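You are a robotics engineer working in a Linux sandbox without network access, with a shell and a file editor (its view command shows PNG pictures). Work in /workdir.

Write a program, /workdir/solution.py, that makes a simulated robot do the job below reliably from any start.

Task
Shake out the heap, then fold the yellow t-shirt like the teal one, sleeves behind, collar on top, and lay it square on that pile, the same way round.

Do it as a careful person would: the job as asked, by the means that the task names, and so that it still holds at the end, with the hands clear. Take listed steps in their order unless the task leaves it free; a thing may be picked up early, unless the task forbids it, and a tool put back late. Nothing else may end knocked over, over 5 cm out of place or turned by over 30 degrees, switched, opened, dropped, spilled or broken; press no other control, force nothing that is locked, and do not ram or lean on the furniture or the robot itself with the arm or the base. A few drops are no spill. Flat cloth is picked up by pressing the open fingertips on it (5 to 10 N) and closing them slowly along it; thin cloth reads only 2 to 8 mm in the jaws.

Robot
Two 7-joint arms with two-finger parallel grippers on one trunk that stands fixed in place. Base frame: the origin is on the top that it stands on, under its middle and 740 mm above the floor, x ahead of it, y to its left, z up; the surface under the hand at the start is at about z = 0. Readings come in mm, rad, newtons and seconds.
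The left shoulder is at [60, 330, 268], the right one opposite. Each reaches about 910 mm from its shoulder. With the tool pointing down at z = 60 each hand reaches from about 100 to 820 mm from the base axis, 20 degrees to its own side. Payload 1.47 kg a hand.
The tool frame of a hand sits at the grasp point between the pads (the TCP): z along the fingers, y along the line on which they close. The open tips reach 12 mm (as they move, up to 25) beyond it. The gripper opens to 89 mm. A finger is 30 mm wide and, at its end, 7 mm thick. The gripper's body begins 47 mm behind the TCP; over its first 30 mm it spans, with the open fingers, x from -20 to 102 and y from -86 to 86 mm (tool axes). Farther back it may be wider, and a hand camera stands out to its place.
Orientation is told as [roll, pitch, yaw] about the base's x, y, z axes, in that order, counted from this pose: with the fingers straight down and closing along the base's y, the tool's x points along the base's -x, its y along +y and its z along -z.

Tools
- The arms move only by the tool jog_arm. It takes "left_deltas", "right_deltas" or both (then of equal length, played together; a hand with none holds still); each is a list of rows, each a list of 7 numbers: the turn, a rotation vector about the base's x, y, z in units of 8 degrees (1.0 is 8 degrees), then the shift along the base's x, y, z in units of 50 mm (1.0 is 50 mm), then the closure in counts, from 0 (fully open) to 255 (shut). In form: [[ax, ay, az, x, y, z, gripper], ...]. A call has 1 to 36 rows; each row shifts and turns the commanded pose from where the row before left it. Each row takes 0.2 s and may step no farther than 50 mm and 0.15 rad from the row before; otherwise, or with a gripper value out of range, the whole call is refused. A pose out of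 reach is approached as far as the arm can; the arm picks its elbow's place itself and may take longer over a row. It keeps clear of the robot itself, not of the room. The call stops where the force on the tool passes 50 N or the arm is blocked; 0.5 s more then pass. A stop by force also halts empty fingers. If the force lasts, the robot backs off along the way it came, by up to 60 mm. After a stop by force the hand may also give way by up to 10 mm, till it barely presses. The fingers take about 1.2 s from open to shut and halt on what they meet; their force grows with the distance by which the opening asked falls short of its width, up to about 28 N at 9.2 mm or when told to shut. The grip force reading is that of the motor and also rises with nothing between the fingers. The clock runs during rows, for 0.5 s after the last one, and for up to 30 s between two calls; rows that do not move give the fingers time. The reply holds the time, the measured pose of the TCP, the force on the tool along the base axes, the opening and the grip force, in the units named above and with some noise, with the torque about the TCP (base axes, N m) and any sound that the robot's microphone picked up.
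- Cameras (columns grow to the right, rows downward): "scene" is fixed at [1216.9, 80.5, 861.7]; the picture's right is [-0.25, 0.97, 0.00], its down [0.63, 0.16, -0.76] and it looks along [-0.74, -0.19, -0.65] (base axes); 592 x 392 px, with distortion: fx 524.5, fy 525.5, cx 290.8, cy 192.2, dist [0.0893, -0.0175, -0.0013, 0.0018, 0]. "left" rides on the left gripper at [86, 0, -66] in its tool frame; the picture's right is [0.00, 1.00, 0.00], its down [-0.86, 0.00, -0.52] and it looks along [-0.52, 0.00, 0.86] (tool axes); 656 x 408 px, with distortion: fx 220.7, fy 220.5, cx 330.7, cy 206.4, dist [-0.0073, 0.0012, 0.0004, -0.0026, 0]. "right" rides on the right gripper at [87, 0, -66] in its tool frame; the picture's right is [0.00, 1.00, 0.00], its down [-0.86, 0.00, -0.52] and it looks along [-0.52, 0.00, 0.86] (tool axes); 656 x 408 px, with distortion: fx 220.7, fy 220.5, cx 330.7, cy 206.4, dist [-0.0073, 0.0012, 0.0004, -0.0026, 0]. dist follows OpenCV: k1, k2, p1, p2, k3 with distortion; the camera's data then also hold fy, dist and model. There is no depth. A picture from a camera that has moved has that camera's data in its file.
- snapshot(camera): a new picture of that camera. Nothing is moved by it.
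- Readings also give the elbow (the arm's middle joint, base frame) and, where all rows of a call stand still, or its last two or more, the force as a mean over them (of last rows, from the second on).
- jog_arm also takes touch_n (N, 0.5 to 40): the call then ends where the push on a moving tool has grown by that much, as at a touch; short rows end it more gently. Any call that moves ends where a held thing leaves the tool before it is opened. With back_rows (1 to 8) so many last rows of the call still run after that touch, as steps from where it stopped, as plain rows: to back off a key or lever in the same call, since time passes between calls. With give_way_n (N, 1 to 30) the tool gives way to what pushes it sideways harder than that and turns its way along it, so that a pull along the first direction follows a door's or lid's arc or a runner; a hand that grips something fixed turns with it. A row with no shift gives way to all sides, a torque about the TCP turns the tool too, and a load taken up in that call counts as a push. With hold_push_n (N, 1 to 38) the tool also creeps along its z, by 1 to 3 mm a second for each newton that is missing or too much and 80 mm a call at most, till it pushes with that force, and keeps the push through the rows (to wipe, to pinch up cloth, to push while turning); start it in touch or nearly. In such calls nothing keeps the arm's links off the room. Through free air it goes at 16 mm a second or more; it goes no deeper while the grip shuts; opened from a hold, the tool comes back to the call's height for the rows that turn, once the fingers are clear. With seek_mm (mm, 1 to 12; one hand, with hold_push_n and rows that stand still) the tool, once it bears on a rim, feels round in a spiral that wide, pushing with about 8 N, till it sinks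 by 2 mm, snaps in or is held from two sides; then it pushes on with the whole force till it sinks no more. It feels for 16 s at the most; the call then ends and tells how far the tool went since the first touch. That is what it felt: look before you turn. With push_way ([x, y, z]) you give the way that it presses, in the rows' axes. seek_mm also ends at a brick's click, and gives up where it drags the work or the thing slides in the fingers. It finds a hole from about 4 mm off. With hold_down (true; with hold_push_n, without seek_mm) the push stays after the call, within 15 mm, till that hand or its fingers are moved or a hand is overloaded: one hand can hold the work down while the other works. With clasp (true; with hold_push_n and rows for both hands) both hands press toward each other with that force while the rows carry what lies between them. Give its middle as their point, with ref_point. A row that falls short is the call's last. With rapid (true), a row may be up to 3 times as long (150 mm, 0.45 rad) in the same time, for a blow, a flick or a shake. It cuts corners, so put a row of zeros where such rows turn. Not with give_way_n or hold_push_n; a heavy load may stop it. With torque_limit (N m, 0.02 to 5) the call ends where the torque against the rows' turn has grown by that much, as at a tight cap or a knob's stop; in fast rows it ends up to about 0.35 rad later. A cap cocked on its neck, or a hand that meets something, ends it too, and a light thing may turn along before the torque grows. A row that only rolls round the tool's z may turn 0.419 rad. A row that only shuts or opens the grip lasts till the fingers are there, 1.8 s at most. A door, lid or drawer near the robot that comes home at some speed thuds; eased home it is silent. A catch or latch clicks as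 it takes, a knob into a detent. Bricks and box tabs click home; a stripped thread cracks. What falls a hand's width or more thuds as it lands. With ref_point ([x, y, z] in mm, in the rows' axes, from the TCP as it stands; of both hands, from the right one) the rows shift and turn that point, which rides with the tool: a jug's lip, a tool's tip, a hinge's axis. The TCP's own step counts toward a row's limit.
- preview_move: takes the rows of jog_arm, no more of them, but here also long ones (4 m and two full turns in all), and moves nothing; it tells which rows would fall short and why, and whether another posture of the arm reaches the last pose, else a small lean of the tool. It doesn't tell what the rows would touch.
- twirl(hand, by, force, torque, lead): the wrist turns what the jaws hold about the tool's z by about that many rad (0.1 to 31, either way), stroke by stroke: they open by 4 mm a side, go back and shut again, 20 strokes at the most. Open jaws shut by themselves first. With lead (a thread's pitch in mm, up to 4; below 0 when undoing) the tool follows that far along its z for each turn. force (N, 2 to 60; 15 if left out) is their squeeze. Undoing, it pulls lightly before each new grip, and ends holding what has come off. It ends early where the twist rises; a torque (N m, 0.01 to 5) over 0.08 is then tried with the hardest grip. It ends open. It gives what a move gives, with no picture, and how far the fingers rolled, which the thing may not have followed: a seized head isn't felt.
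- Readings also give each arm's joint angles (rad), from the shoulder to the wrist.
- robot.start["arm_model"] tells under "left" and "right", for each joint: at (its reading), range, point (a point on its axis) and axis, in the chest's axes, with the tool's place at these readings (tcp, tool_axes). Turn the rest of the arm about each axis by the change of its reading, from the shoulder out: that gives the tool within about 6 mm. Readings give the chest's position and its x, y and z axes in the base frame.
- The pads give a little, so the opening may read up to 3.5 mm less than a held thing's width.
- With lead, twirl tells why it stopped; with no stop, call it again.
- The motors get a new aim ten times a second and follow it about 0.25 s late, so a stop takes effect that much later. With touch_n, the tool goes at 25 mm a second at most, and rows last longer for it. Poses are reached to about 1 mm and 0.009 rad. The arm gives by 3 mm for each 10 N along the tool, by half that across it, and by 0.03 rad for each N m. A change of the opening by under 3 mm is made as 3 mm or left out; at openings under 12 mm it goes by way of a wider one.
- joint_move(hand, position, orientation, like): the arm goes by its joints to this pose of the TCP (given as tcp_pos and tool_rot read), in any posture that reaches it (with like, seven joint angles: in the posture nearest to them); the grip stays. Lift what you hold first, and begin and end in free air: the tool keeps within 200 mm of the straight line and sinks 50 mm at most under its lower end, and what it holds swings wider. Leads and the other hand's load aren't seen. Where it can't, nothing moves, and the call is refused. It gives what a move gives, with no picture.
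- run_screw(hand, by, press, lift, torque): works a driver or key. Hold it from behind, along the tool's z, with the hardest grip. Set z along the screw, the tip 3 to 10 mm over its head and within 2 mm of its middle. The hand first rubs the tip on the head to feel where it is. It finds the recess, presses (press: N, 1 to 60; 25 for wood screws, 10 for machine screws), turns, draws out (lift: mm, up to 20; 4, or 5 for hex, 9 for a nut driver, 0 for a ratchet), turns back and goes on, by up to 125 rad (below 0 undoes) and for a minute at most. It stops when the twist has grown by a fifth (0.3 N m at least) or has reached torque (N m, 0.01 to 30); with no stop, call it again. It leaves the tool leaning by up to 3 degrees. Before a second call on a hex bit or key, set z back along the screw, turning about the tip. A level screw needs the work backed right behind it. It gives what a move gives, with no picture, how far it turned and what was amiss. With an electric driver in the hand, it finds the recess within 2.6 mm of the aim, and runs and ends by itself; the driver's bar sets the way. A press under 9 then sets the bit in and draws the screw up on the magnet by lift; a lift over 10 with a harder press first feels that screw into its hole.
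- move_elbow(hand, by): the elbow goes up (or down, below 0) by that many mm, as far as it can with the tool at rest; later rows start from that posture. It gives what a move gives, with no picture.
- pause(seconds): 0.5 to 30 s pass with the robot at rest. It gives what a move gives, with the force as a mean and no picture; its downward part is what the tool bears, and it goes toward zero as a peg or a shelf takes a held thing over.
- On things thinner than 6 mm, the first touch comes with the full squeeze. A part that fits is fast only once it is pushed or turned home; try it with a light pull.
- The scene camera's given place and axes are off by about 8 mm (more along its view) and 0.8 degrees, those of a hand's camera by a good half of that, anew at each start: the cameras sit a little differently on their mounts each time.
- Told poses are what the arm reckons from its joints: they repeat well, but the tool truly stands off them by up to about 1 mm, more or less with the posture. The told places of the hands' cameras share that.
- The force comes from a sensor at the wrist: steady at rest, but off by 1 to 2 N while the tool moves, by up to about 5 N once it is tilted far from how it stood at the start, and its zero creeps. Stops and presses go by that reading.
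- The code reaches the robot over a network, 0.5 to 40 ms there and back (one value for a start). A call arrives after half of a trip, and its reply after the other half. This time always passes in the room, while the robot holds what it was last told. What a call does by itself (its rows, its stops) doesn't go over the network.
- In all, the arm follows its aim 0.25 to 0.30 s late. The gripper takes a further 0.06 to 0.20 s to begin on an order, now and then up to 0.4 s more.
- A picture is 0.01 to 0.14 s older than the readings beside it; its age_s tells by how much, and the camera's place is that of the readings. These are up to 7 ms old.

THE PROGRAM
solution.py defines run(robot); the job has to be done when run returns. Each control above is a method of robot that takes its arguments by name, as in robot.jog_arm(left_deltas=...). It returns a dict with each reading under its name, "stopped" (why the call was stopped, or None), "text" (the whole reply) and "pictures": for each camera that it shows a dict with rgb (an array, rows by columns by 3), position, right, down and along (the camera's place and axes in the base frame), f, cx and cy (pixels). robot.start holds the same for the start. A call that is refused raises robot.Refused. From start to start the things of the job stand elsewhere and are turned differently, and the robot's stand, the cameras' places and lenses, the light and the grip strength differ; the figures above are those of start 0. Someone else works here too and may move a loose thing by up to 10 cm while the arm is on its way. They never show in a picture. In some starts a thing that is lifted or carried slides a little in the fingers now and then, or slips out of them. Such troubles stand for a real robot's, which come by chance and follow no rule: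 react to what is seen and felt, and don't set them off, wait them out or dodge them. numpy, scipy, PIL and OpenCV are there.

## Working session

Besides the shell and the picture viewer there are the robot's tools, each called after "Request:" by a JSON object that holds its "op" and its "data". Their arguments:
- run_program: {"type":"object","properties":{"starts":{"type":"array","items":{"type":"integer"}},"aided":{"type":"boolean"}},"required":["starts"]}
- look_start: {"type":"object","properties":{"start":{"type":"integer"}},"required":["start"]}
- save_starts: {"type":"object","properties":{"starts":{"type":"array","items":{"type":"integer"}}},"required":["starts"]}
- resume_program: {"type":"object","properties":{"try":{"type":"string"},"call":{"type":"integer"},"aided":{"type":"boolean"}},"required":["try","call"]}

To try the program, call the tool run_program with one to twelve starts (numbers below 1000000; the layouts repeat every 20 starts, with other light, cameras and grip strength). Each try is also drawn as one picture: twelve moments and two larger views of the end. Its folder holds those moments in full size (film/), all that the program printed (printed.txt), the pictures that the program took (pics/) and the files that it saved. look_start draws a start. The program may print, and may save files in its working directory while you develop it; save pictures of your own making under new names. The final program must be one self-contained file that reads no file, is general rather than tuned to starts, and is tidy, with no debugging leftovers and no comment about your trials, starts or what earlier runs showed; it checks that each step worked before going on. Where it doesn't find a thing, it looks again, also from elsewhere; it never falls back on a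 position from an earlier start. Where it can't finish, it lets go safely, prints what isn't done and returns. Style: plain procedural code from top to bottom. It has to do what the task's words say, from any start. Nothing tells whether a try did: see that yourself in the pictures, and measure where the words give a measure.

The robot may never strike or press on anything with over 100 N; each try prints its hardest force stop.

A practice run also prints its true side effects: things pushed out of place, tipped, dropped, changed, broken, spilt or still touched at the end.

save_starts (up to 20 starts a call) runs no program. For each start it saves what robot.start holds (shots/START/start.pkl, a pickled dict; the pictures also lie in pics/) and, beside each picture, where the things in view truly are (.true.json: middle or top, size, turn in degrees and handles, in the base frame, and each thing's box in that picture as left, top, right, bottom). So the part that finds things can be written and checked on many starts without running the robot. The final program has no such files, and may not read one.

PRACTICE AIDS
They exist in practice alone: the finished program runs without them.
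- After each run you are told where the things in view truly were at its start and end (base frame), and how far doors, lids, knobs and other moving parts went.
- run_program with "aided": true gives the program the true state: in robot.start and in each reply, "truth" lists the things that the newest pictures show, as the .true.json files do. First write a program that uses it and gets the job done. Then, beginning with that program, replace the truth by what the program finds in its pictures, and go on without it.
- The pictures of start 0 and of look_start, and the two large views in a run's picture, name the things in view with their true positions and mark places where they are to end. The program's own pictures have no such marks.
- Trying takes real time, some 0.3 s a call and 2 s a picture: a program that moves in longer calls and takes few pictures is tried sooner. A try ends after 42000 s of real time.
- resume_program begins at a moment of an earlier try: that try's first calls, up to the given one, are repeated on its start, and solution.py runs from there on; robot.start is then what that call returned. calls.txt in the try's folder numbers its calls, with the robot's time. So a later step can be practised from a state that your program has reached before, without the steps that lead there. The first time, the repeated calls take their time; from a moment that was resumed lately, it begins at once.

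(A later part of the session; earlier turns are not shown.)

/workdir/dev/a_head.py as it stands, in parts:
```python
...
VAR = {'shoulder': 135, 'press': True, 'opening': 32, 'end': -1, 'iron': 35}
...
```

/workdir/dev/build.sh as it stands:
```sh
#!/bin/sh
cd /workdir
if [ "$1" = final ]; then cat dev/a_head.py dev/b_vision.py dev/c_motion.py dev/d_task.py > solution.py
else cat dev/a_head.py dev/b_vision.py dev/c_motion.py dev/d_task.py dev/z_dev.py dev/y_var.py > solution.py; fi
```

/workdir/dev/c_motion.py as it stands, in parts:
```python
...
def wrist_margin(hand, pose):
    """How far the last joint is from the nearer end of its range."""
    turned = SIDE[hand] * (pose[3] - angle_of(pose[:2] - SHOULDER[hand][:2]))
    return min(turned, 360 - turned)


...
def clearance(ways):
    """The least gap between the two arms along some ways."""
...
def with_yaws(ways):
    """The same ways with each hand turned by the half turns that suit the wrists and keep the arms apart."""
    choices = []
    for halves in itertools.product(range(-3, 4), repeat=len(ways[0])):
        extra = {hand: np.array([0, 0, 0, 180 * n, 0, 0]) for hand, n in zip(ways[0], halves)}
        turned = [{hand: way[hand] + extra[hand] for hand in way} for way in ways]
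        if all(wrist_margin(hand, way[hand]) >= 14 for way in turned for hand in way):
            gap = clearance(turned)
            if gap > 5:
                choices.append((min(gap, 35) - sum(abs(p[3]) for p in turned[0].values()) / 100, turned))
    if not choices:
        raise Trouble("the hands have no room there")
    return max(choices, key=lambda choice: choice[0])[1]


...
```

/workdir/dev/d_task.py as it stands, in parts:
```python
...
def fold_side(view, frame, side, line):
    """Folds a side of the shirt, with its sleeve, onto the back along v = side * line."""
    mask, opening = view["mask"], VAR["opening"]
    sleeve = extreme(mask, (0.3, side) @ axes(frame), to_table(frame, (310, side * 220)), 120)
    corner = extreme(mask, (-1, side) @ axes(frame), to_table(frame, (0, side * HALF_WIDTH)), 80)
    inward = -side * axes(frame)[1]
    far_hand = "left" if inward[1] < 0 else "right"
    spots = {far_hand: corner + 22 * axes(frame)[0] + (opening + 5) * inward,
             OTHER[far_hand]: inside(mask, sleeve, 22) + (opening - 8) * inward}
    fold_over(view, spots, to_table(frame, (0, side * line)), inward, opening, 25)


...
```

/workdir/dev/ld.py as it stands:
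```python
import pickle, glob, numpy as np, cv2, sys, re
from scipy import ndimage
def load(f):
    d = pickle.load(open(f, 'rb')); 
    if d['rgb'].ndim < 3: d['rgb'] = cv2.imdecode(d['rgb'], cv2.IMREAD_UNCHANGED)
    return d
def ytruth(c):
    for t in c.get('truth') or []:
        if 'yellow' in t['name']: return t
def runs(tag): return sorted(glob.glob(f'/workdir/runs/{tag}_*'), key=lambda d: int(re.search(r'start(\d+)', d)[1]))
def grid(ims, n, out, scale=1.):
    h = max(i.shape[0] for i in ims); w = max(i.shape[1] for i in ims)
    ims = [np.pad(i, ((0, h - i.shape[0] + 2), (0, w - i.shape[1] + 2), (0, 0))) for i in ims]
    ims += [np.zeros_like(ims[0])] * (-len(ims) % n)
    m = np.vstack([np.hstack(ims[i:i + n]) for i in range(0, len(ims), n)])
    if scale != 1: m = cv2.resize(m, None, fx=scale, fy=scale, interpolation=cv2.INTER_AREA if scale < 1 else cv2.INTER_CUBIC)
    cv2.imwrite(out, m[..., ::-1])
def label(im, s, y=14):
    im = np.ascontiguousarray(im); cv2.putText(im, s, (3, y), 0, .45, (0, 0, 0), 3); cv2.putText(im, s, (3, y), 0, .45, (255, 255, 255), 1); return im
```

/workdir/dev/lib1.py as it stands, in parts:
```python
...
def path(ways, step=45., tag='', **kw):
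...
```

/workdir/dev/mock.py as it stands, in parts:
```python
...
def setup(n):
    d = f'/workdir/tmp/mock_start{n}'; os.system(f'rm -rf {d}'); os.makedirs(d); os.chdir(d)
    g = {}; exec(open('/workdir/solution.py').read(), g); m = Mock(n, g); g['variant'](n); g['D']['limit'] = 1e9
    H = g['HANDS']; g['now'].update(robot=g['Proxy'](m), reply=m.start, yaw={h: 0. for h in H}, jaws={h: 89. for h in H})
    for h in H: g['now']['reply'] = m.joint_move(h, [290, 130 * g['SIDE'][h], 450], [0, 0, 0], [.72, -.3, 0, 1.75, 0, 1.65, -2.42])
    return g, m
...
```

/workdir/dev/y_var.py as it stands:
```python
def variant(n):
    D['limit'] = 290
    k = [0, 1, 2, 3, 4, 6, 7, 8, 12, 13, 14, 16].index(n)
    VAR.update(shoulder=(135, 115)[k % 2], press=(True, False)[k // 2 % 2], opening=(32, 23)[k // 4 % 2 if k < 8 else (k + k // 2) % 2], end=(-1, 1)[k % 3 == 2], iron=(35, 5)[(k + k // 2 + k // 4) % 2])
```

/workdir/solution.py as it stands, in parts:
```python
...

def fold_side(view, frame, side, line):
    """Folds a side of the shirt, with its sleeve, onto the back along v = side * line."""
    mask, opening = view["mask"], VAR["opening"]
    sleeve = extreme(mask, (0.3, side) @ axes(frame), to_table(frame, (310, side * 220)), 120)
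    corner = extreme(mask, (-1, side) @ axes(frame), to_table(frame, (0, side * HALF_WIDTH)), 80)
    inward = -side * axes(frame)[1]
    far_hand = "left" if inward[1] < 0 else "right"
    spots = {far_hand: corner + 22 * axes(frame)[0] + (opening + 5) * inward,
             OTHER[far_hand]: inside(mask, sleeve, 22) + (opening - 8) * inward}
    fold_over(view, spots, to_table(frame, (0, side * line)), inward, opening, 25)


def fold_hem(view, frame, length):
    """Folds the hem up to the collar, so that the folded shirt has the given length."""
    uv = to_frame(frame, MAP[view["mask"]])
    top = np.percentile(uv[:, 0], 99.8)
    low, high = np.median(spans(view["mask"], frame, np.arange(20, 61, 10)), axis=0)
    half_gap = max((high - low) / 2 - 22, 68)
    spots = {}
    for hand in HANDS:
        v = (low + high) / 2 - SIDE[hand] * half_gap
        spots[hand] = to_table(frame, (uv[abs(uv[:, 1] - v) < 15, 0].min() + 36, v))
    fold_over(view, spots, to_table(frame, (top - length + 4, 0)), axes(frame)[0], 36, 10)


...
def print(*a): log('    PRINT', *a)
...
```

```bash
cd /workdir; python3 - <<'E'
import re
s=open('dev/c_motion.py').read()
old=s[s.index("        if all(wrist_margin(hand, way[hand]) >= 14"):s.index("    if not choices:")]
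new='''        margin = min(wrist_margin(hand, way[hand]) for way in turned for hand in way)
        if margin >= 14:
            gap = clearance(turned)
            if gap > 5:
                choices.append((min(gap, 35) + min(margin, 35) - sum(abs(p[3]) for p in turned[0].values()) / 100,
                                turned))
'''
s=s.replace(old,new)
open('dev/c_motion.py','w').write(s)
E
sh dev/build.sh; cat dev/mock.py; python3 dev/mock.py 0 2>&1 | tail -40
```

```text
"""Kinematic stand-in for the robot: catches coding slips and poses out of reach. Cloth states are scripted."""
import sys, os, pickle, numpy as np, cv2, json, copy
sys.path.insert(0, '/workdir/dev')
from kin import *
class Refused(Exception): pass
class Mock:
    Refused = Refused
    def __init__(s, n, g):
        s.start = pickle.load(open(f'/workdir/shots/{n}/start.pkl', 'rb')); s.g = g
        s.things = json.load(open(f'/workdir/shots/{n}/pics/000_scene.true.json'))['things']
        s.r = {k: v for k, v in s.start.items() if k != 'pictures'}
        s.q = {h: np.array(s.r[h + '_joint angles']) for h in ('left', 'right')}
        s.shape = []; s.star = None; s.z = 5; s.taut = 270; s.least = 1e9
    def set(s, h, p, R):
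        s.r[h + '_tcp_pos'] = p.round(1).tolist(); s.r[h + '_tool_rot'] = R.as_euler('xyz').round(4).tolist(); s.r[h + '_joint angles'] = s.q[h].round(3).tolist()
    def joint_move(s, hand, position, orientation, like):
        s.r = dict(s.r, text='', stopped=None); R = Rot.from_euler('xyz', orientation); p = np.array(position, float)
        s.q[hand] = ik(hand, p, R, like)[0]; s.set(hand, p, R); return s.r
    def jog_arm(s, left_deltas=None, right_deltas=None, rapid=False, **kw):
        r = s.r = dict(s.r, stopped=None); rows = {h: v for h, v in (('left', left_deltas), ('right', right_deltas)) if v}
        n = len(next(iter(rows.values()))); assert all(len(v) == n for v in rows.values()) and 1 <= n <= 36; json.dumps(rows)
        worst = {h: (0, 0) for h in rows}; gap = 1e9
        for i in range(n):
            for h in rows:
                w = np.array(rows[h][i]); k = 3 if rapid else 1
                assert np.linalg.norm(w[3:6]) <= k + 1e-6 and np.radians(np.linalg.norm(w[:3]) * 8) <= .15 * k + 1e-6 and 0 <= w[6] <= 255, w
                p = np.array(r[h + '_tcp_pos']) + w[3:6] * 50; R = Rot.from_rotvec(np.radians(w[:3] * 8)) * Rot.from_euler('xyz', r[h + '_tool_rot'])
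                q = s.q[h].copy(); q[2] *= .8
                s.q[h], e, a = ik(h, p, R, q, 40)
                if e + a * 3 > worst[h][0] + worst[h][1] * 3: worst[h] = (round(e), round(a), p.round(), R.as_euler('xyz', degrees=True).round(), s.q[h].round(2))
                s.set(h, p, R); r[h + '_grip_force'] = 25; r[h + '_width'] = max(4, 89 * (1 - w[6] / 255))
            b = []
            for h in ('left', 'right'):
                P, M, pts, ax = fk(h, s.q[h]); B = s.g['HAND_BALLS'].copy(); B[:, :3] = (B[:, :3] - (0, 0, 24)) @ R0 @ M.T + P
                L = np.vstack([np.linspace(pts[5], pts[5] + ax[4] * ((pts[3] - pts[5]) @ ax[4]), 8), np.linspace(pts[3], pts[1], 6)]); b.append(np.vstack([B, np.c_[L, np.full(14, 50)]]))
            gap = min(gap, (np.linalg.norm(b[0][:, None, :3] - b[1][:, :3], axis=2) - b[0][:, None, 3] - b[1][:, 3]).min())
            if 'touch_n' in kw and len(rows) == 2 and np.linalg.norm(np.subtract(r['left_tcp_pos'], r['right_tcp_pos'])) > s.taut: r['stopped'] = 'touch'; break
        for h in rows:
            if worst[h][0] > 2 or worst[h][1] > 1: print('  REACH', s.g['_chain'](), h, worst[h])
        if gap < 15: print('  CLOSE', s.g['_chain'](), round(gap), r['left_tcp_pos'], r['right_tcp_pos'])
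        r['time_s'] += n * .2 + .5; r['text'] = ''; r['pictures'] = {}
        return r
    def snapshot(s, camera):
        cam = dict(s.start['pictures'][camera])
        if camera != 'scene':
            M = Rot.from_euler('xyz', s.r[camera + '_tool_rot']).as_matrix() @ R0
            cam.update(position=np.array(s.r[camera + '_tcp_pos']) + M @ (86, 0, -66), right=M @ (0, 1, 0), down=M @ (-.856, 0, -.517), along=M @ (-.517, 0, .856))
            im = np.full((408, 656, 3), (200, 175, 135), np.uint8)
            def fill(poly, z, col):
                poly = np.vstack([np.linspace(a, b, 8) for a, b in zip(poly, np.roll(poly, -1, 0))]); P = np.c_[poly, np.full(len(poly), z)]
                P = P[(P - cam['position']) @ cam['along'] > 40]
                if len(P) > 2: cv2.fillPoly(im, [s.g['project'](cam, P).astype(np.int32)], col)
            sq = np.array([(-1, -1), (1, -1), (1, 1), (-1, 1.)])
            fill(sq * (140, 158) + (560, 382), 10, (70, 95, 150))
            for t in s.things:
                if 'teal' in t['name']:
                    F = np.r_[t['centre'][:2], t['yaw'] + 90]
                    fill(s.g['to_table'](F, sq * (104, 87)), 40, (40, 110, 105)); fill(s.g['to_table'](F, sq * 20 - (25, 0)), 40, (220, 220, 220))
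            if len(s.shape): fill(s.shape, s.z, (185, 150, 45))
            if s.star is not None: fill(sq * 20 + s.star, s.z, (225, 225, 220))
            cam['rgb'] = im
        return dict(s.r, pictures={camera: cam})
def setup(n):
    d = f'/workdir/tmp/mock_start{n}'; os.system(f'rm -rf {d}'); os.makedirs(d); os.chdir(d)
    g = {}; exec(open('/workdir/solution.py').read(), g); m = Mock(n, g); g['variant'](n); g['D']['limit'] = 1e9
    H = g['HANDS']; g['now'].update(robot=g['Proxy'](m), reply=m.start, yaw={h: 0. for h in H}, jaws={h: 89. for h in H})
    for h in H: g['now']['reply'] = m.joint_move(h, [290, 130 * g['SIDE'][h], 450], [0, 0, 0], [.72, -.3, 0, 1.75, 0, 1.65, -2.42])
    return g, m
if __name__ == '__main__':
    n = int(sys.argv[1]); g, m = setup(n); globals().update({k: g[k] for k in g if k not in ('Refused', 'm', 'g', 'print')})
    sq = np.array([(-1, -1), (1, -1), (1, 1), (-1, 1.)])
    def step(name, f):
        t = m.r['time_s']
        try: r = f()
        except Trouble as e: print('  TROUBLE', e); r = None; let_go()
        print(name, round(m.r['time_s'] - t, 1), 's'); return r
    m.shape = sq * 90 + (550, 0); m.z = 40; ends = [step('heap', lift_heap)]; m.z = 5
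    m.shape = np.array([(265, 180), (400, 150), (520, -70), (330, 20.)]); m.taut = 420
    ends = step('tip1', lambda: spread_by_next_tip(look(), ends, 1))
    m.shape = np.array([(260, 240), (450, 100), (470, -90), (260, -200.)]); m.taut = 520
    ends = step('tip2', lambda: spread_by_next_tip(look(), ends, 2)); m.taut = 270
    for F, up in (((630, 20, 180), 0), ((630, 20, 180), 1), ((395, -275, 90), 0), ((395, -275, 90), 1), ((420, -160, 90), 0), ((420, -160, 80), 1), ((260, 20, 0), 0), ((260, 20, 0), 1), ((450, 180, -110), 0), ((450, 180, -110), 1)):
        F = np.array(F, float); m.shape = to_table(F, OUTLINE); m.star = to_table(F, (300, 0)) if up else None
        def f():
            v = look(); fn(v, fit_outline(v['mask'], OUTLINE)[0])
        for fn in (spread_by_hem, spread_by_shoulders):
            step(f'{"hem" if fn is spread_by_hem else "shoulders"} {F} {up}', f); print('    ends', pose_of('left')[:4].round(), pose_of('right')[:4].round())
    F = np.array([655, 15, 182.]); m.star = None; m.shape = to_table(F, OUTLINE)
    step('side', lambda: fold_side(look(), F, -1, 90)); step('side', lambda: fold_side(look(), F, 1, 90))
    m.shape = to_table(F, sq * (215, 90) + (215, 0)); step('hem', lambda: fold_hem(look(), F, 220))
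    m.shape = to_table(F, sq * (110, 90) + (320, 0)); m.z = 15; step('stack', lambda: stack(F[2]))
    ends [250. 157.  83. 180.] [ 250. -138.   83. -180.]
shoulders [630.  20. 180.] 1 23.3 s
    ends [551.  90.  83.  90.] [239.  90.  83. -90.]
hem [ 395. -275.   90.] 0 25.7 s
    ends [250. 158.  83. 180.] [ 250. -139.   83. -180.]
shoulders [ 395. -275.   90.] 0 25.3 s
    ends [289. 158.  83. 180.] [ 289. -138.   83. -180.]
hem [ 395. -275.   90.] 1 25.7 s
    ends [250. 159.  83. 180.] [ 250. -139.   83. -180.]
shoulders [ 395. -275.   90.] 1 25.5 s
    ends [289. 157.  83. 180.] [ 289. -138.   83. -180.]
hem [ 420. -160.   90.] 0 25.7 s
    ends [250. 158.  83. 180.] [ 250. -138.   83. -180.]
shoulders [ 420. -160.   90.] 0 25.5 s
    ends [289. 157.  83. 180.] [ 289. -138.   83. -180.]
hem [ 420. -160.   80.] 1 24.9 s
    ends [250. 158.  83. 180.] [ 250. -139.   83. -180.]
shoulders [ 420. -160.   80.] 1 24.9 s
    ends [289. 157.  83. 180.] [ 289. -138.   83. -180.]
hem [260.  20.   0.] 0 24.7 s
    ends [250. 157.  83. 180.] [ 250. -138.   83. -180.]
shoulders [260.  20.   0.] 0 23.3 s
    ends [551.  90.  83.  90.] [ 239.   90.   83. -270.]
hem [260.  20.   0.] 1 26.5 s
    ends [250. 157.  83. 180.] [ 250. -137.   83. -180.]
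shoulders [260.  20.   0.] 1 22.1 s
    ends [289. 157.  83. 180.] [ 289. -138.   83. -180.]
hem [ 450.  180. -110.] 0 24.7 s
    ends [250. 158.  83. 180.] [ 250. -138.   83. -180.]
shoulders [ 450.  180. -110.] 0 25.3 s
    ends [289. 157.  83. 180.] [ 289. -138.   83. -180.]
hem [ 450.  180. -110.] 1 24.7 s
    ends [250. 158.  83. 180.] [ 250. -138.   83. -180.]
shoulders [ 450.  180. -110.] 1 24.1 s
    ends [289. 157.  83. 180.] [ 289. -138.   83.   -0.]
side 14.7 s
  CLOSE fold_over.pinch.travel 1 [334.7, -205.4, 87.2] [632.9, -120.1, 87.3]
side 14.3 s
hem 18.7 s
stack 31.0 s
```

```bash
cd /workdir; cat > tmp/t1.py <<'E'
import sys; sys.path.insert(0,'/workdir/dev')
import mock, numpy as np
for flip in (0,1):
  src=open('/workdir/solution.py').read()
  g,m=mock.setup(0)
  if flip:
    s=src[src.index('def fold_side'):src.index('def fold_hem')].replace('inward[1] < 0','inward[1] > 0')
    exec(s,g)
  for F in ((655,15,182.),(655,-15,176.),(670,40,180.)):
    F=np.array(F); m.shape=g['to_table'](F,g['OUTLINE'])
    for side in (-1,1):
        print('flip',flip,F,side)
        try: g['fold_side'](g['look'](),F,side,90)
        except g['Trouble'] as e: print('   T',e); g['let_go']()
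        print('    ',g['pose_of']('left').round(),g['pose_of']('right').round())
E
python3 tmp/t1.py
```

```text
flip 0 [655.  15. 182.] -1
     [629.  32.  91. 182.   0.   0.] [328. -54.  91.   2.   0.   0.]
flip 0 [655.  15. 182.] 1
  CLOSE fold_over.pinch.travel 1 [334.7, -205.4, 87.2] [632.9, -120.1, 87.3]
     [325.  63.  91.   2.   0.   0.] [ 629.   -2.   91. -178.    0.    0.]
flip 0 [655. -15. 176.] -1
  CLOSE fold_over.pinch.travel -2 [640.8, 117.4, 87.3] [342.4, 213.3, 87.1]
     [633.   6.  91. 176.   0.   0.] [324. -48.  91.  -4.   0.   0.]
flip 0 [655. -15. 176.] 1
     [332.  66.  91.  -4.   0.   0.] [ 626.  -26.   91. -184.    0.    0.]
flip 0 [670.  40. 180.] -1
  CLOSE fold_over.pinch.travel 0 [645.1, 172.0, 87.1] [341.4, 245.9, 87.0]
     [645.  58.  91. 180.   0.   0.] [342. -16.  91.  -0.   0.   0.]
flip 0 [670.  40. 180.] 1
  CLOSE fold_over.pinch.travel 4 [342.5, -169.5, 87.0] [644.6, -95.9, 86.6]
  REACH fold_over.release.release right (18, 3, array([645.,  26., 115.]), array([  0.,  -0., 180.]), array([ 0.7 ,  1.42, -1.63,  0.31,  1.57,  1.78,  0.38]))
     [342.  99.  91.   0.   0.   0.] [ 645.   26.   91. -180.    0.    0.]
flip 1 [655.  15. 182.] -1
     [328. -54.  91. 182.   0.   0.] [629.  32.  91.   2.   0.  -0.]
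flip 1 [655.  15. 182.] 1
  CLOSE look.survey.travel 13 [290.2, 129.7, 450.0] [289.7, -129.7, 449.9]
     [629.  -2.  91.   2.  -0.   0.] [ 325.   63.   91. -178.    0.    0.]
flip 1 [655. -15. 176.] -1
     [325. -50.  91. 176.   0.   0.] [632.   6.  91.  -4.  -0.  -0.]
flip 1 [655. -15. 176.] 1
  CLOSE fold_over.release.release 14 [626.3, -26.9, 115.0] [332.0, 68.4, 115.1]
     [626. -27.  91.  -4.   0.   0.] [332.  68.  91.  -4.   0.   0.]
flip 1 [670.  40. 180.] -1
  CLOSE fold_over.release.release 8 [340.6, -17.3, 114.8] [644.8, 58.2, 114.9]
     [341. -17.  91. 180.   0.   0.] [645.  58.  91.   0.   0.  -0.]
flip 1 [670.  40. 180.] 1
  CLOSE fold_over.release.release 10 [644.8, 25.8, 114.9] [341.4, 99.7, 115.1]
     [645.  26.  91. 180.  -0.   0.] [ 341.  100.   91. -180.    0.    0.]
```

```bash
cd /workdir; python3 - <<'E'
s=open('dev/d_task.py').read()
s=s.replace('far_hand = "left" if inward[1] < 0 else "right"','far_hand = "left" if inward[1] * VAR["cross"] > 0 else "right"')
open('dev/d_task.py','w').write(s)
s=open('dev/y_var.py').read()
s=s.replace("VAR.update(","VAR.update(cross=(1, 1, -1)[(k + 1) % 3], ")
open('dev/y_var.py','w').write(s)
E
sh dev/build.sh; python3 dev/mock.py 0 2>&1 | tail -5; python3 - <<'E'
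D={};VAR={}
exec(open('/workdir/dev/y_var.py').read())
for n in [0,1,2,3,4,6,7,8,12,13,14,16]: variant(n); print(n,VAR)
E
```

```text
side 14.9 s
  CLOSE look.survey.travel 13 [290.2, 129.7, 450.0] [289.7, -129.7, 449.9]
side 14.7 s
hem 17.9 s
stack 31.0 s
0 {'cross': 1, 'shoulder': 135, 'press': True, 'opening': 32, 'end': -1, 'iron': 35}
1 {'cross': -1, 'shoulder': 115, 'press': True, 'opening': 32, 'end': -1, 'iron': 5}
2 {'cross': 1, 'shoulder': 135, 'press': False, 'opening': 32, 'end': 1, 'iron': 5}
3 {'cross': 1, 'shoulder': 115, 'press': False, 'opening': 32, 'end': -1, 'iron': 35}
4 {'cross': -1, 'shoulder': 135, 'press': True, 'opening': 23, 'end': -1, 'iron': 5}
6 {'cross': 1, 'shoulder': 115, 'press': True, 'opening': 23, 'end': 1, 'iron': 35}
7 {'cross': 1, 'shoulder': 135, 'press': False, 'opening': 23, 'end': -1, 'iron': 35}
8 {'cross': -1, 'shoulder': 115, 'press': False, 'opening': 23, 'end': -1, 'iron': 5}
12 {'cross': 1, 'shoulder': 135, 'press': True, 'opening': 32, 'end': 1, 'iron': 35}
13 {'cross': 1, 'shoulder': 115, 'press': True, 'opening': 23, 'end': -1, 'iron': 5}
14 {'cross': -1, 'shoulder': 135, 'press': False, 'opening': 23, 'end': -1, 'iron': 5}
16 {'cross': 1, 'shoulder': 115, 'press': False, 'opening': 32, 'end': 1, 'iron': 35}
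```

Request:
{"op": "run_program", "data": {"starts": [0,1,2,3,4,6,7,8,12,13,14,16], "aided": true}}

```text
start 0: the program ran to its end; ended at 293 s after 156 calls; force stops 0; side effects: none; picture: runs/008_start0/film.png
truly, at the start (base frame, mm): small yellow t-shirt middle [550.0, 3.0, 35.0], its own corners (two of the hem, then the upper outer ends) [[557.0, 47.0, 1.0], [577.0, -3.0, 2.0], [559.0, -113.0, 1.0], [492.0, 43.0, 1.0]], the middle of its top edge [549.0, -27.0, 56.0], 18% lying open; folded small teal t-shirt middle [440.0, -355.0, 31.0], turned 68.0 degrees; folded small red t-shirt middle [431.0, -360.0, 10.0], turned 65.0 degrees; blue shorts middle [578.0, 359.0, 9.0], its own corners (two of the hem, then the upper outer ends) [[516.0, 541.0, 5.0], [501.0, 521.0, 13.0], [423.0, 408.0, 2.0], [424.0, 418.0, 14.0]], the middle of its top edge [420.0, 228.0, 17.0], 33% lying open
truly, at the end (base frame, mm): small yellow t-shirt middle [335.0, 52.0, 14.0], its own corners (two of the hem, then the upper outer ends) [[292.0, 186.0, 5.0], [512.0, 138.0, 7.0], [209.0, 119.0, 12.0], [282.0, -147.0, 1.0]], the middle of its top edge [350.0, 61.0, 41.0], 40% lying open; blue shorts middle [578.0, 359.0, 9.0], its own corners (two of the hem, then the upper outer ends) [[516.0, 541.0, 5.0], [501.0, 521.0, 13.0], [423.0, 408.0, 2.0], [424.0, 418.0, 14.0]], the middle of its top edge [420.0, 228.0, 17.0], 33% lying open

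start 1: the program ran to its end; ended at 291 s after 157 calls; force stops 0; side effects: dry tee is still touched; picture: runs/008_start1/film.png
truly, at the start (base frame, mm): small yellow t-shirt middle [550.0, 3.0, 35.0], its own corners (two of the hem, then the upper outer ends) [[557.0, 47.0, 1.0], [577.0, -3.0, 2.0], [559.0, -113.0, 1.0], [492.0, 43.0, 1.0]], the middle of its top edge [549.0, -27.0, 56.0], 18% lying open; folded small teal t-shirt middle [450.0, -332.0, 31.0], turned 106.0 degrees; folded small red t-shirt middle [440.0, -344.0, 10.0], turned 103.0 degrees; blue shorts middle [578.0, 359.0, 9.0], its own corners (two of the hem, then the upper outer ends) [[516.0, 541.0, 5.0], [501.0, 521.0, 13.0], [423.0, 408.0, 2.0], [424.0, 418.0, 14.0]], the middle of its top edge [420.0, 228.0, 17.0], 33% lying open
truly, at the end (base frame, mm): small yellow t-shirt middle [368.0, 75.0, 15.0], its own corners (two of the hem, then the upper outer ends) [[449.0, -19.0, 1.0], [417.0, -65.0, 8.0], [465.0, 90.0, 17.0], [374.0, 22.0, 1.0]], the middle of its top edge [297.0, 185.0, 12.0], 27% lying open; folded small teal t-shirt middle [450.0, -332.0, 31.0], turned 106.0 degrees; folded small red t-shirt middle [440.0, -344.0, 10.0], turned 103.0 degrees; blue shorts middle [578.0, 359.0, 9.0], its own corners (two of the hem, then the upper outer ends) [[516.0, 541.0, 5.0], [501.0, 521.0, 13.0], [423.0, 408.0, 2.0], [424.0, 418.0, 14.0]], the middle of its top edge [420.0, 228.0, 17.0], 33% lying open

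start 2: the program ran to its end; ended at 291 s after 147 calls; force stops 0; side effects: dry tee is still touched; picture: runs/008_start2/film.png
truly, at the start (base frame, mm): small yellow t-shirt middle [550.0, 3.0, 35.0], its own corners (two of the hem, then the upper outer ends) [[557.0, 47.0, 1.0], [577.0, -3.0, 2.0], [559.0, -113.0, 1.0], [492.0, 43.0, 1.0]], the middle of its top edge [549.0, -27.0, 56.0], 18% lying open; folded small teal t-shirt middle [487.0, -392.0, 31.0], turned 82.0 degrees; folded small red t-shirt middle [477.0, -388.0, 10.0], turned 80.0 degrees
truly, at the end (base frame, mm): small yellow t-shirt middle [349.0, -2.0, 9.0], its own corners (two of the hem, then the upper outer ends) [[477.0, 130.0, 1.0], [520.0, -133.0, 10.0], [247.0, -161.0, 7.0], [311.0, 196.0, 18.0]], the middle of its top edge [358.0, -31.0, 24.0], 60% lying open; folded small teal t-shirt middle [487.0, -392.0, 31.0], turned 82.0 degrees

start 3: the program ran to its end; ended at 295 s after 152 calls; force stops 0; side effects: dry tee is still touched; picture: runs/008_start3/film.png
truly, at the start (base frame, mm): small yellow t-shirt middle [553.0, -1.0, 32.0], its own corners (two of the hem, then the upper outer ends) [[474.0, -6.0, 1.0], [546.0, 3.0, 1.0], [602.0, -99.0, 1.0], [498.0, 76.0, 1.0]], the middle of its top edge [637.0, -23.0, 5.0], 21% lying open; folded small teal t-shirt middle [636.0, -430.0, 31.0], turned 79.0 degrees; folded small red t-shirt middle [626.0, -428.0, 10.0], turned 77.0 degrees; blue shorts middle [578.0, 359.0, 9.0], its own corners (two of the hem, then the upper outer ends) [[516.0, 541.0, 5.0], [501.0, 521.0, 13.0], [423.0, 408.0, 2.0], [424.0, 418.0, 14.0]], the middle of its top edge [420.0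, 228.0, 17.0], 33% lying open
truly, at the end (base frame, mm): small yellow t-shirt middle [333.0, 75.0, 13.0], its own corners (two of the hem, then the upper outer ends) [[283.0, -109.0, 2.0], [249.0, 137.0, 31.0], [472.0, 126.0, 2.0], [268.0, 91.0, 16.0]], the middle of its top edge [407.0, 60.0, 19.0], 28% lying open; blue shorts middle [578.0, 359.0, 9.0], its own corners (two of the hem, then the upper outer ends) [[516.0, 541.0, 5.0], [501.0, 521.0, 13.0], [423.0, 408.0, 2.0], [424.0, 418.0, 14.0]], the middle of its top edge [420.0, 228.0, 17.0], 33% lying open

start 4: the program ran to its end; ended at 291 s after 159 calls; force stops 0; side effects: dry tee is still touched; picture: runs/008_start4/film.png
truly, at the start (base frame, mm): small yellow t-shirt middle [553.0, -1.0, 32.0], its own corners (two of the hem, then the upper outer ends) [[474.0, -5.0, 1.0], [546.0, 4.0, 1.0], [602.0, -99.0, 1.0], [498.0, 76.0, 1.0]], the middle of its top edge [637.0, -23.0, 5.0], 21% lying open; folded small teal t-shirt middle [575.0, -336.0, 31.0], turned 99.0 degrees; folded small red t-shirt middle [564.0, -348.0, 10.0], turned 97.0 degrees
truly, at the end (base frame, mm): small yellow t-shirt middle [376.0, 16.0, 6.0], its own corners (two of the hem, then the upper outer ends) [[575.0, 164.0, 11.0], [583.0, -122.0, 2.0], [292.0, -170.0, 15.0], [286.0, 160.0, 4.0]], the middle of its top edge [343.0, 8.0, 6.0], 72% lying open; folded small teal t-shirt middle [575.0, -336.0, 31.0], turned 99.0 degrees; blue shorts middle [578.0, 359.0, 9.0], its own corners (two of the hem, then the upper outer ends) [[516.0, 541.0, 3.0], [501.0, 522.0, 13.0], [423.0, 408.0, 2.0], [424.0, 418.0, 14.0]], the middle of its top edge [420.0, 228.0, 17.0], 33% lying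 open

start 6: the program ran to its end; ended at 292 s after 142 calls; force stops 0; side effects: dry tee is still touched; picture: runs/008_start6/film.png
truly, at the start (base frame, mm): small yellow t-shirt middle [547.0, -19.0, 32.0], its own corners (two of the hem, then the upper outer ends) [[626.0, -15.0, 1.0], [554.0, -24.0, 1.0], [498.0, 79.0, 1.0], [602.0, -96.0, 1.0]], the middle of its top edge [463.0, 3.0, 5.0], 21% lying open; folded small teal t-shirt middle [540.0, -458.0, 31.0], turned 85.0 degrees; folded small red t-shirt middle [530.0, -456.0, 10.0], turned 82.0 degrees; blue shorts middle [578.0, 359.0, 9.0], its own corners (two of the hem, then the upper outer ends) [[516.0, 541.0, 5.0], [501.0, 521.0, 13.0], [423.0, 408.0, 2.0], [424.0, 418.0, 14.0]], the middle of its top edge [420.0, 228.0, 17.0], 33% lying open
truly, at the end (base frame, mm): small yellow t-shirt middle [703.0, 1.0, 274.0], its own corners (two of the hem, then the upper outer ends) [[677.0, 143.0, 67.0], [724.0, -140.0, 48.0], [685.0, -154.0, 322.0], [691.0, 177.0, 348.0]], the middle of its top edge [724.0, -6.0, 453.0], 14% lying open

start 7: the program ran to its end; ended at 291 s after 141 calls; force stops 0; side effects: dry tee is still touched; picture: runs/008_start7/film.png
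truly, at the start (base frame, mm): small yellow t-shirt middle [547.0, -19.0, 32.0], its own corners (two of the hem, then the upper outer ends) [[626.0, -15.0, 1.0], [554.0, -24.0, 1.0], [498.0, 79.0, 1.0], [602.0, -96.0, 1.0]], the middle of its top edge [463.0, 3.0, 5.0], 21% lying open; folded small teal t-shirt middle [612.0, -438.0, 31.0], turned 97.0 degrees; folded small red t-shirt middle [600.0, -447.0, 10.0], turned 94.0 degrees
truly, at the end (base frame, mm): small yellow t-shirt middle [651.0, 10.0, 280.0], its own corners (two of the hem, then the upper outer ends) [[716.0, -130.0, 440.0], [699.0, -180.0, 179.0], [619.0, 27.0, 29.0], [707.0, 140.0, 428.0]], the middle of its top edge [634.0, 6.0, 283.0], 15% lying open

start 8: the program ran to its end; ended at 290 s after 142 calls; force stops 0; side effects: none; picture: runs/008_start8/film.png
truly, at the start (base frame, mm): small yellow t-shirt middle [553.0, -1.0, 32.0], its own corners (two of the hem, then the upper outer ends) [[474.0, -6.0, 1.0], [546.0, 3.0, 1.0], [602.0, -99.0, 1.0], [498.0, 76.0, 1.0]], the middle of its top edge [637.0, -23.0, 5.0], 21% lying open; folded small teal t-shirt middle [549.0, -434.0, 31.0], turned 113.0 degrees; folded small red t-shirt middle [542.0, -442.0, 10.0], turned 110.0 degrees
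truly, at the end (base frame, mm): small yellow t-shirt middle [266.0, 35.0, 15.0], its own corners (two of the hem, then the upper outer ends) [[234.0, 10.0, 25.0], [309.0, 223.0, 2.0], [324.0, -6.0, 23.0], [276.0, -196.0, 2.0]], the middle of its top edge [212.0, -61.0, 24.0], 34% lying open; folded small teal t-shirt middle [549.0, -434.0, 31.0], turned 113.0 degrees; folded small red t-shirt middle [542.0, -442.0, 10.0], turned 110.0 degrees

start 12: the program ran to its end; ended at 291 s after 164 calls; force stops 0; side effects: dry tee is still touched; picture: runs/008_start12/film.png
truly, at the start (base frame, mm): small yellow t-shirt middle [550.0, -23.0, 35.0], its own corners (two of the hem, then the upper outer ends) [[543.0, -67.0, 1.0], [523.0, -17.0, 2.0], [541.0, 92.0, 1.0], [608.0, -63.0, 1.0]], the middle of its top edge [551.0, 7.0, 56.0], 18% lying open; folded small teal t-shirt middle [523.0, -356.0, 31.0], turned 86.0 degrees; folded small red t-shirt middle [513.0, -355.0, 10.0], turned 84.0 degrees
truly, at the end (base frame, mm): small yellow t-shirt middle [659.0, -1.0, 233.0], its own corners (two of the hem, then the upper outer ends) [[705.0, 114.0, 424.0], [712.0, -111.0, 415.0], [688.0, -163.0, 133.0], [653.0, 144.0, 94.0]], the middle of its top edge [637.0, -9.0, 44.0], 21% lying open

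start 13: the program ran to its end; ended at 292 s after 149 calls; force stops 0; side effects: none; picture: runs/008_start13/film.png
truly, at the start (base frame, mm): small yellow t-shirt middle [547.0, -19.0, 32.0], its own corners (two of the hem, then the upper outer ends) [[626.0, -15.0, 1.0], [554.0, -24.0, 1.0], [498.0, 79.0, 1.0], [602.0, -96.0, 1.0]], the middle of its top edge [463.0, 3.0, 5.0], 21% lying open; folded small teal t-shirt middle [446.0, -455.0, 31.0], turned 79.0 degrees; folded small red t-shirt middle [436.0, -453.0, 10.0], turned 76.0 degrees; blue shorts middle [578.0, 359.0, 9.0], its own corners (two of the hem, then the upper outer ends) [[516.0, 541.0, 5.0], [501.0, 522.0, 13.0], [423.0, 408.0, 2.0], [424.0, 418.0, 14.0]], the middle of its top edge [420.0, 228.0, 17.0], 33% lying open
truly, at the end (base frame, mm): small yellow t-shirt middle [379.0, -1.0, 7.0], its own corners (two of the hem, then the upper outer ends) [[577.0, 138.0, 5.0], [567.0, -125.0, 2.0], [310.0, -138.0, 1.0], [333.0, 166.0, 11.0]], the middle of its top edge [327.0, -2.0, 6.0], 72% lying open

start 14: the program ran to its end; ended at 290 s after 158 calls; force stops 0; side effects: dry tee is still touched; picture: runs/008_start14/film.png
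truly, at the start (base frame, mm): small yellow t-shirt middle [550.0, -23.0, 35.0], its own corners (two of the hem, then the upper outer ends) [[543.0, -67.0, 1.0], [523.0, -17.0, 2.0], [541.0, 93.0, 1.0], [608.0, -63.0, 1.0]], the middle of its top edge [551.0, 7.0, 56.0], 18% lying open; folded small teal t-shirt middle [462.0, -425.0, 31.0], turned 118.0 degrees; folded small red t-shirt middle [456.0, -430.0, 10.0], turned 115.0 degrees; blue shorts middle [578.0, 359.0, 9.0], its own corners (two of the hem, then the upper outer ends) [[516.0, 541.0, 5.0], [501.0, 522.0, 13.0], [423.0, 408.0, 2.0], [424.0, 418.0, 14.0]], the middle of its top edge [420.0, 228.0, 17.0], 33% lying open
truly, at the end (base frame, mm): small yellow t-shirt middle [318.0, 37.0, 14.0], its own corners (two of the hem, then the upper outer ends) [[289.0, -89.0, 4.0], [298.0, -151.0, 7.0], [315.0, 182.0, 38.0], [270.0, 156.0, 10.0]], the middle of its top edge [392.0, 103.0, 42.0], 33% lying open; folded small teal t-shirt middle [462.0, -425.0, 31.0], turned 118.0 degrees; blue shorts middle [578.0, 359.0, 9.0], its own corners (two of the hem, then the upper outer ends) [[516.0, 541.0, 5.0], [501.0, 522.0, 13.0], [423.0, 408.0, 2.0], [424.0, 418.0, 14.0]], the middle of its top edge [420.0, 228.0, 17.0], 33% lying open

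start 16: the program ran to its end; ended at 290 s after 171 calls; force stops 0; side effects: dry tee is still touched; picture: runs/008_start16/film.png
truly, at the start (base frame, mm): small yellow t-shirt middle [550.0, -23.0, 35.0], its own corners (two of the hem, then the upper outer ends) [[543.0, -67.0, 1.0], [523.0, -17.0, 2.0], [541.0, 93.0, 1.0], [608.0, -63.0, 1.0]], the middle of its top edge [551.0, 7.0, 56.0], 18% lying open; folded small teal t-shirt middle [564.0, -454.0, 31.0], turned 80.0 degrees; folded small red t-shirt middle [554.0, -451.0, 10.0], turned 77.0 degrees
truly, at the end (base frame, mm): small yellow t-shirt middle [383.0, 19.0, 12.0], its own corners (two of the hem, then the upper outer ends) [[553.0, 175.0, 1.0], [612.0, -93.0, 2.0], [282.0, -192.0, 15.0], [332.0, 116.0, 14.0]], the middle of its top edge [307.0, -10.0, 9.0], 76% lying open; blue shorts middle [578.0, 359.0, 9.0], its own corners (two of the hem, then the upper outer ends) [[516.0, 541.0, 4.0], [501.0, 522.0, 13.0], [423.0, 408.0, 2.0], [424.0, 418.0, 14.0]], the middle of its top edge [420.0, 228.0, 17.0], 33% lying open; folded small teal t-shirt middle [564.0, -454.0, 31.0], turned 80.0 degrees; folded small red t-shirt middle [554.0, -451.0, 10.0], turned 77.0 degrees
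```

```bash
cd /workdir; ls runs | tail -13; for n in 0 1 2 3 4 6 7 8 12 13 14 16; do echo "== $n"; grep -E "CALL|TROUBLE|PRINT|RET fit|RET face_up" runs/008_start$n/log.txt | sed -E 's/\[\[.*//; s/\[\{.*//' | cut -c1-110 | awk '{$1=$1};1' | sed -E 's/RET fit_outline.*/F/; s/RET fit_shoulders.*/S/' | tr '\n' ';' | cut -c1-900; echo; done
```

```text
007_start8
008_start0
008_start1
008_start12
008_start13
008_start14
008_start16
008_start2
008_start3
008_start4
008_start6
008_start7
008_start8
== 0
F;S;RET face_up False;CALL lift_heap [];CALL drag_out ['left'];F;S;RET face_up False;CALL spread_by_next_tip;F;S;RET face_up False;CALL spread_by_next_tip;F;S;RET face_up False;CALL spread_by_next_tip;F;S;RET face_up False;CALL spread_by_next_tip;F;S;RET face_up False;CALL spread_by_next_tip;TROUBLE in drift the cloth is not where it was;TROUBLE in spread_by_next_tip the cloth is not where it was;PRINT Trying again: the cloth is not where it was;CALL let_go [];F;S;RET face_up False;CALL lift_heap [];CALL drag_out ['left'];F;S;RET face_up False;CALL spread_by_next_tip;CALL drag_out ['left'];F;S;RET face_up False;CALL spread_by_next_tip;F;S;RET face_up False;CALL spread_by_next_tip;

== 1
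F;S;RET face_up False;CALL lift_heap [];CALL drag_out ['left'];F;S;RET face_up False;CALL spread_by_next_tip;F;S;RET face_up False;CALL spread_by_next_tip;F;S;RET face_up False;CALL spread_by_next_tip;F;S;RET face_up False;CALL spread_by_next_tip;F;S;RET face_up False;CALL spread_by_next_tip;F;S;RET face_up False;CALL spread_by_next_tip;F;S;RET face_up False;CALL spread_by_next_tip;TROUBLE in drift the cloth is not where it was;TROUBLE in spread_by_next_tip the cloth is not where it was;PRINT Trying again: the cloth is not where it was;CALL let_go [];F;S;RET face_up False;CALL lift_heap [];CALL drag_out ['left'];F;S;RET face_up False;CALL spread_by_next_tip;

== 2
F;S;RET face_up False;CALL lift_heap [];CALL drag_out ['left'];F;S;RET face_up False;CALL spread_by_next_tip;F;S;RET face_up False;CALL spread_by_next_tip;F;S;RET face_up False;CALL spread_by_next_tip;F;S;RET face_up False;CALL spread_by_next_tip;F;S;RET face_up False;CALL spread_by_next_tip;F;S;RET face_up False;CALL spread_by_next_tip;F;S;RET face_up True;CALL spread_by_next_tip;F;S;RET face_up False;CALL spread_by_next_tip;

== 3
F;S;RET face_up False;CALL lift_heap [];CALL drag_out ['left'];F;S;RET face_up False;CALL spread_by_next_tip;F;S;RET face_up False;CALL spread_by_next_tip;F;S;RET face_up False;CALL spread_by_next_tip;TROUBLE in drift the cloth is not where it was;TROUBLE in spread_by_next_tip the cloth is not where it was;PRINT Trying again: the cloth is not where it was;CALL let_go [];F;S;RET face_up False;CALL lift_heap [];CALL drag_out ['left'];F;S;RET face_up False;CALL spread_by_next_tip;F;S;RET face_up False;CALL spread_by_next_tip;F;S;RET face_up False;CALL spread_by_next_tip;F;S;RET face_up False;CALL spread_by_next_tip;

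== 4
F;S;RET face_up False;CALL lift_heap [];CALL drag_out ['left'];F;S;RET face_up False;CALL spread_by_next_tip;CALL drag_out ['left'];F;S;RET face_up False;CALL spread_by_next_tip;F;S;RET face_up False;CALL spread_by_next_tip;F;S;RET face_up True;CALL spread_by_hem;RET face_up True;F;S;RET face_up True;CALL spread_by_shoulders;RET face_up True;F;S;RET face_up False;CALL spread_by_hem;RET face_up False;F;S;RET face_up True;CALL spread_by_hem;RET face_up True;F;S;RET face_up True;CALL spread_by_shoulders;RET face_up True;

== 6
F;S;RET face_up False;CALL lift_heap [];CALL drag_out ['left'];F;S;RET face_up False;CALL spread_by_next_tip;F;S;RET face_up False;CALL spread_by_next_tip;F;S;RET face_up False;CALL spread_by_next_tip;F;S;RET face_up False;CALL spread_by_next_tip;F;S;RET face_up False;CALL spread_by_next_tip;F;S;RET face_up False;CALL spread_by_next_tip;F;S;RET face_up True;CALL spread_by_shoulders;RET face_up True;

== 7
F;S;RET face_up False;CALL lift_heap [];CALL drag_out ['left'];F;S;RET face_up False;CALL spread_by_next_tip;F;S;RET face_up True;CALL spread_by_next_tip;F;S;RET face_up False;CALL spread_by_next_tip;F;S;RET face_up False;CALL spread_by_next_tip;F;S;RET face_up False;CALL spread_by_next_tip;F;S;RET face_up False;CALL spread_by_next_tip;F;S;RET face_up True;CALL spread_by_next_tip;

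== 8
F;S;RET face_up False;CALL lift_heap [];CALL drag_out ['left'];F;S;RET face_up False;CALL spread_by_next_tip;CALL drag_out ['left'];F;S;RET face_up False;CALL spread_by_next_tip;F;S;RET face_up False;CALL spread_by_next_tip;F;S;RET face_up False;CALL spread_by_next_tip;F;S;RET face_up False;CALL spread_by_next_tip;F;S;RET face_up False;CALL spread_by_next_tip;F;S;RET face_up False;CALL spread_by_next_tip;

== 12
F;S;RET face_up False;CALL lift_heap [];CALL drag_out ['left'];F;S;RET face_up False;CALL spread_by_next_tip;F;S;RET face_up False;CALL spread_by_next_tip;F;S;RET face_up True;CALL spread_by_shoulders;RET face_up True;F;S;RET face_up False;CALL spread_by_hem;RET face_up False;F;S;RET face_up True;CALL spread_by_shoulders;RET face_up True;F;S;RET face_up False;CALL spread_by_hem;RET face_up False;F;S;RET face_up True;CALL spread_by_shoulders;RET face_up True;F;S;RET face_up False;CALL spread_by_hem;RET face_up False;

== 13
F;S;RET face_up False;CALL lift_heap [];CALL drag_out ['left'];F;S;RET face_up False;CALL spread_by_next_tip;F;S;RET face_up False;CALL spread_by_next_tip;F;S;RET face_up False;CALL spread_by_next_tip;F;S;RET face_up False;CALL spread_by_next_tip;F;S;RET face_up False;CALL spread_by_next_tip;F;S;RET face_up False;CALL spread_by_next_tip;F;S;RET face_up True;CALL spread_by_shoulders;RET face_up True;

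== 14
F;S;RET face_up False;CALL lift_heap [];CALL drag_out ['left'];F;S;RET face_up False;CALL spread_by_next_tip;F;S;RET face_up False;CALL spread_by_next_tip;F;S;RET face_up True;CALL spread_by_shoulders;RET face_up True;F;S;RET face_up False;CALL lift_heap [];CALL drag_out ['left'];F;S;RET face_up False;CALL spread_by_next_tip;CALL drag_out ['left'];F;S;RET face_up False;CALL spread_by_next_tip;F;S;RET face_up False;CALL spread_by_next_tip;

== 16
F;S;RET face_up False;CALL lift_heap [];CALL drag_out ['left'];F;S;RET face_up False;CALL spread_by_next_tip;F;S;RET face_up False;CALL spread_by_next_tip;F;S;RET face_up True;CALL spread_by_shoulders;RET face_up True;F;S;RET face_up False;CALL spread_by_hem;RET face_up False;F;S;RET face_up True;CALL spread_by_hem;RET face_up True;F;S;RET face_up True;CALL spread_by_shoulders;RET face_up True;F;S;RET face_up False;CALL spread_by_hem;RET face_up False;F;S;RET face_up True;CALL spread_by_shoulders;RET face_up True;
```

```bash
cd /workdir; cat dev/mont.py; python3 dev/mont.py 008 0,1,2,3,4,6
```

```text
# mont.py TAG [starts comma] [scale] [first:last]: top views of every survey, one row a start
import sys
exec(open('/workdir/dev/ld.py').read()); exec(open('/workdir/dev/a_head.py').read()); exec(open('/workdir/dev/b_vision.py').read())
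def surveys(d):
    fs=sorted(glob.glob(d+'/s*.pkl')); out=[]
    for a,b in zip(fs,fs[1:]):
        if a.endswith('survey_left.pkl') and b.endswith('survey_right.pkl'): out.append((a,b))
    return out
def crop(im,x0=130,x1=730,y0=-290,y1=320):
    return im[int((x0-70)/2):int((x1-70)/2), int((y0+610)/2):int((y1+610)/2)][::-1,::-1].astype(np.uint8)
if __name__=='__main__':
    tag=sys.argv[1]; sel=sys.argv[2].split(',') if len(sys.argv)>2 and sys.argv[2]!='all' else None; sc=float(sys.argv[3]) if len(sys.argv)>3 else .6
    a,b=[int(v) if v else None for v in (sys.argv[4] if len(sys.argv)>4 else '2:').split(':')]
    rows=[]
    for d in runs(tag):
        n=d.split('start')[-1]
        if sel and n not in sel: continue
        row=[]
        for fs in surveys(d)[a:b]:
            cams=[load(f) for f in fs]; im=crop(top_view(cams,5.)[0]); im=cv2.resize(im,None,fx=sc,fy=sc,interpolation=cv2.INTER_AREA if sc<1 else cv2.INTER_CUBIC)
            t=ytruth(cams[0]) or ytruth(cams[1]) or {}
            row.append(label(im,f"{n} s{fs[0].split('/s')[-1][:3]} t{cams[0].get('t',0):.0f} {t.get('lies_open','')}"))
        rows.append(row)
    w=max(map(len,rows)); z=np.zeros_like(rows[0][0]); k=max(1,int(1900//(w*z.shape[1])))
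    grid([im for r in rows for im in r+[z]*(w-len(r))],w*k,'/workdir/tmp/m0.png')
```

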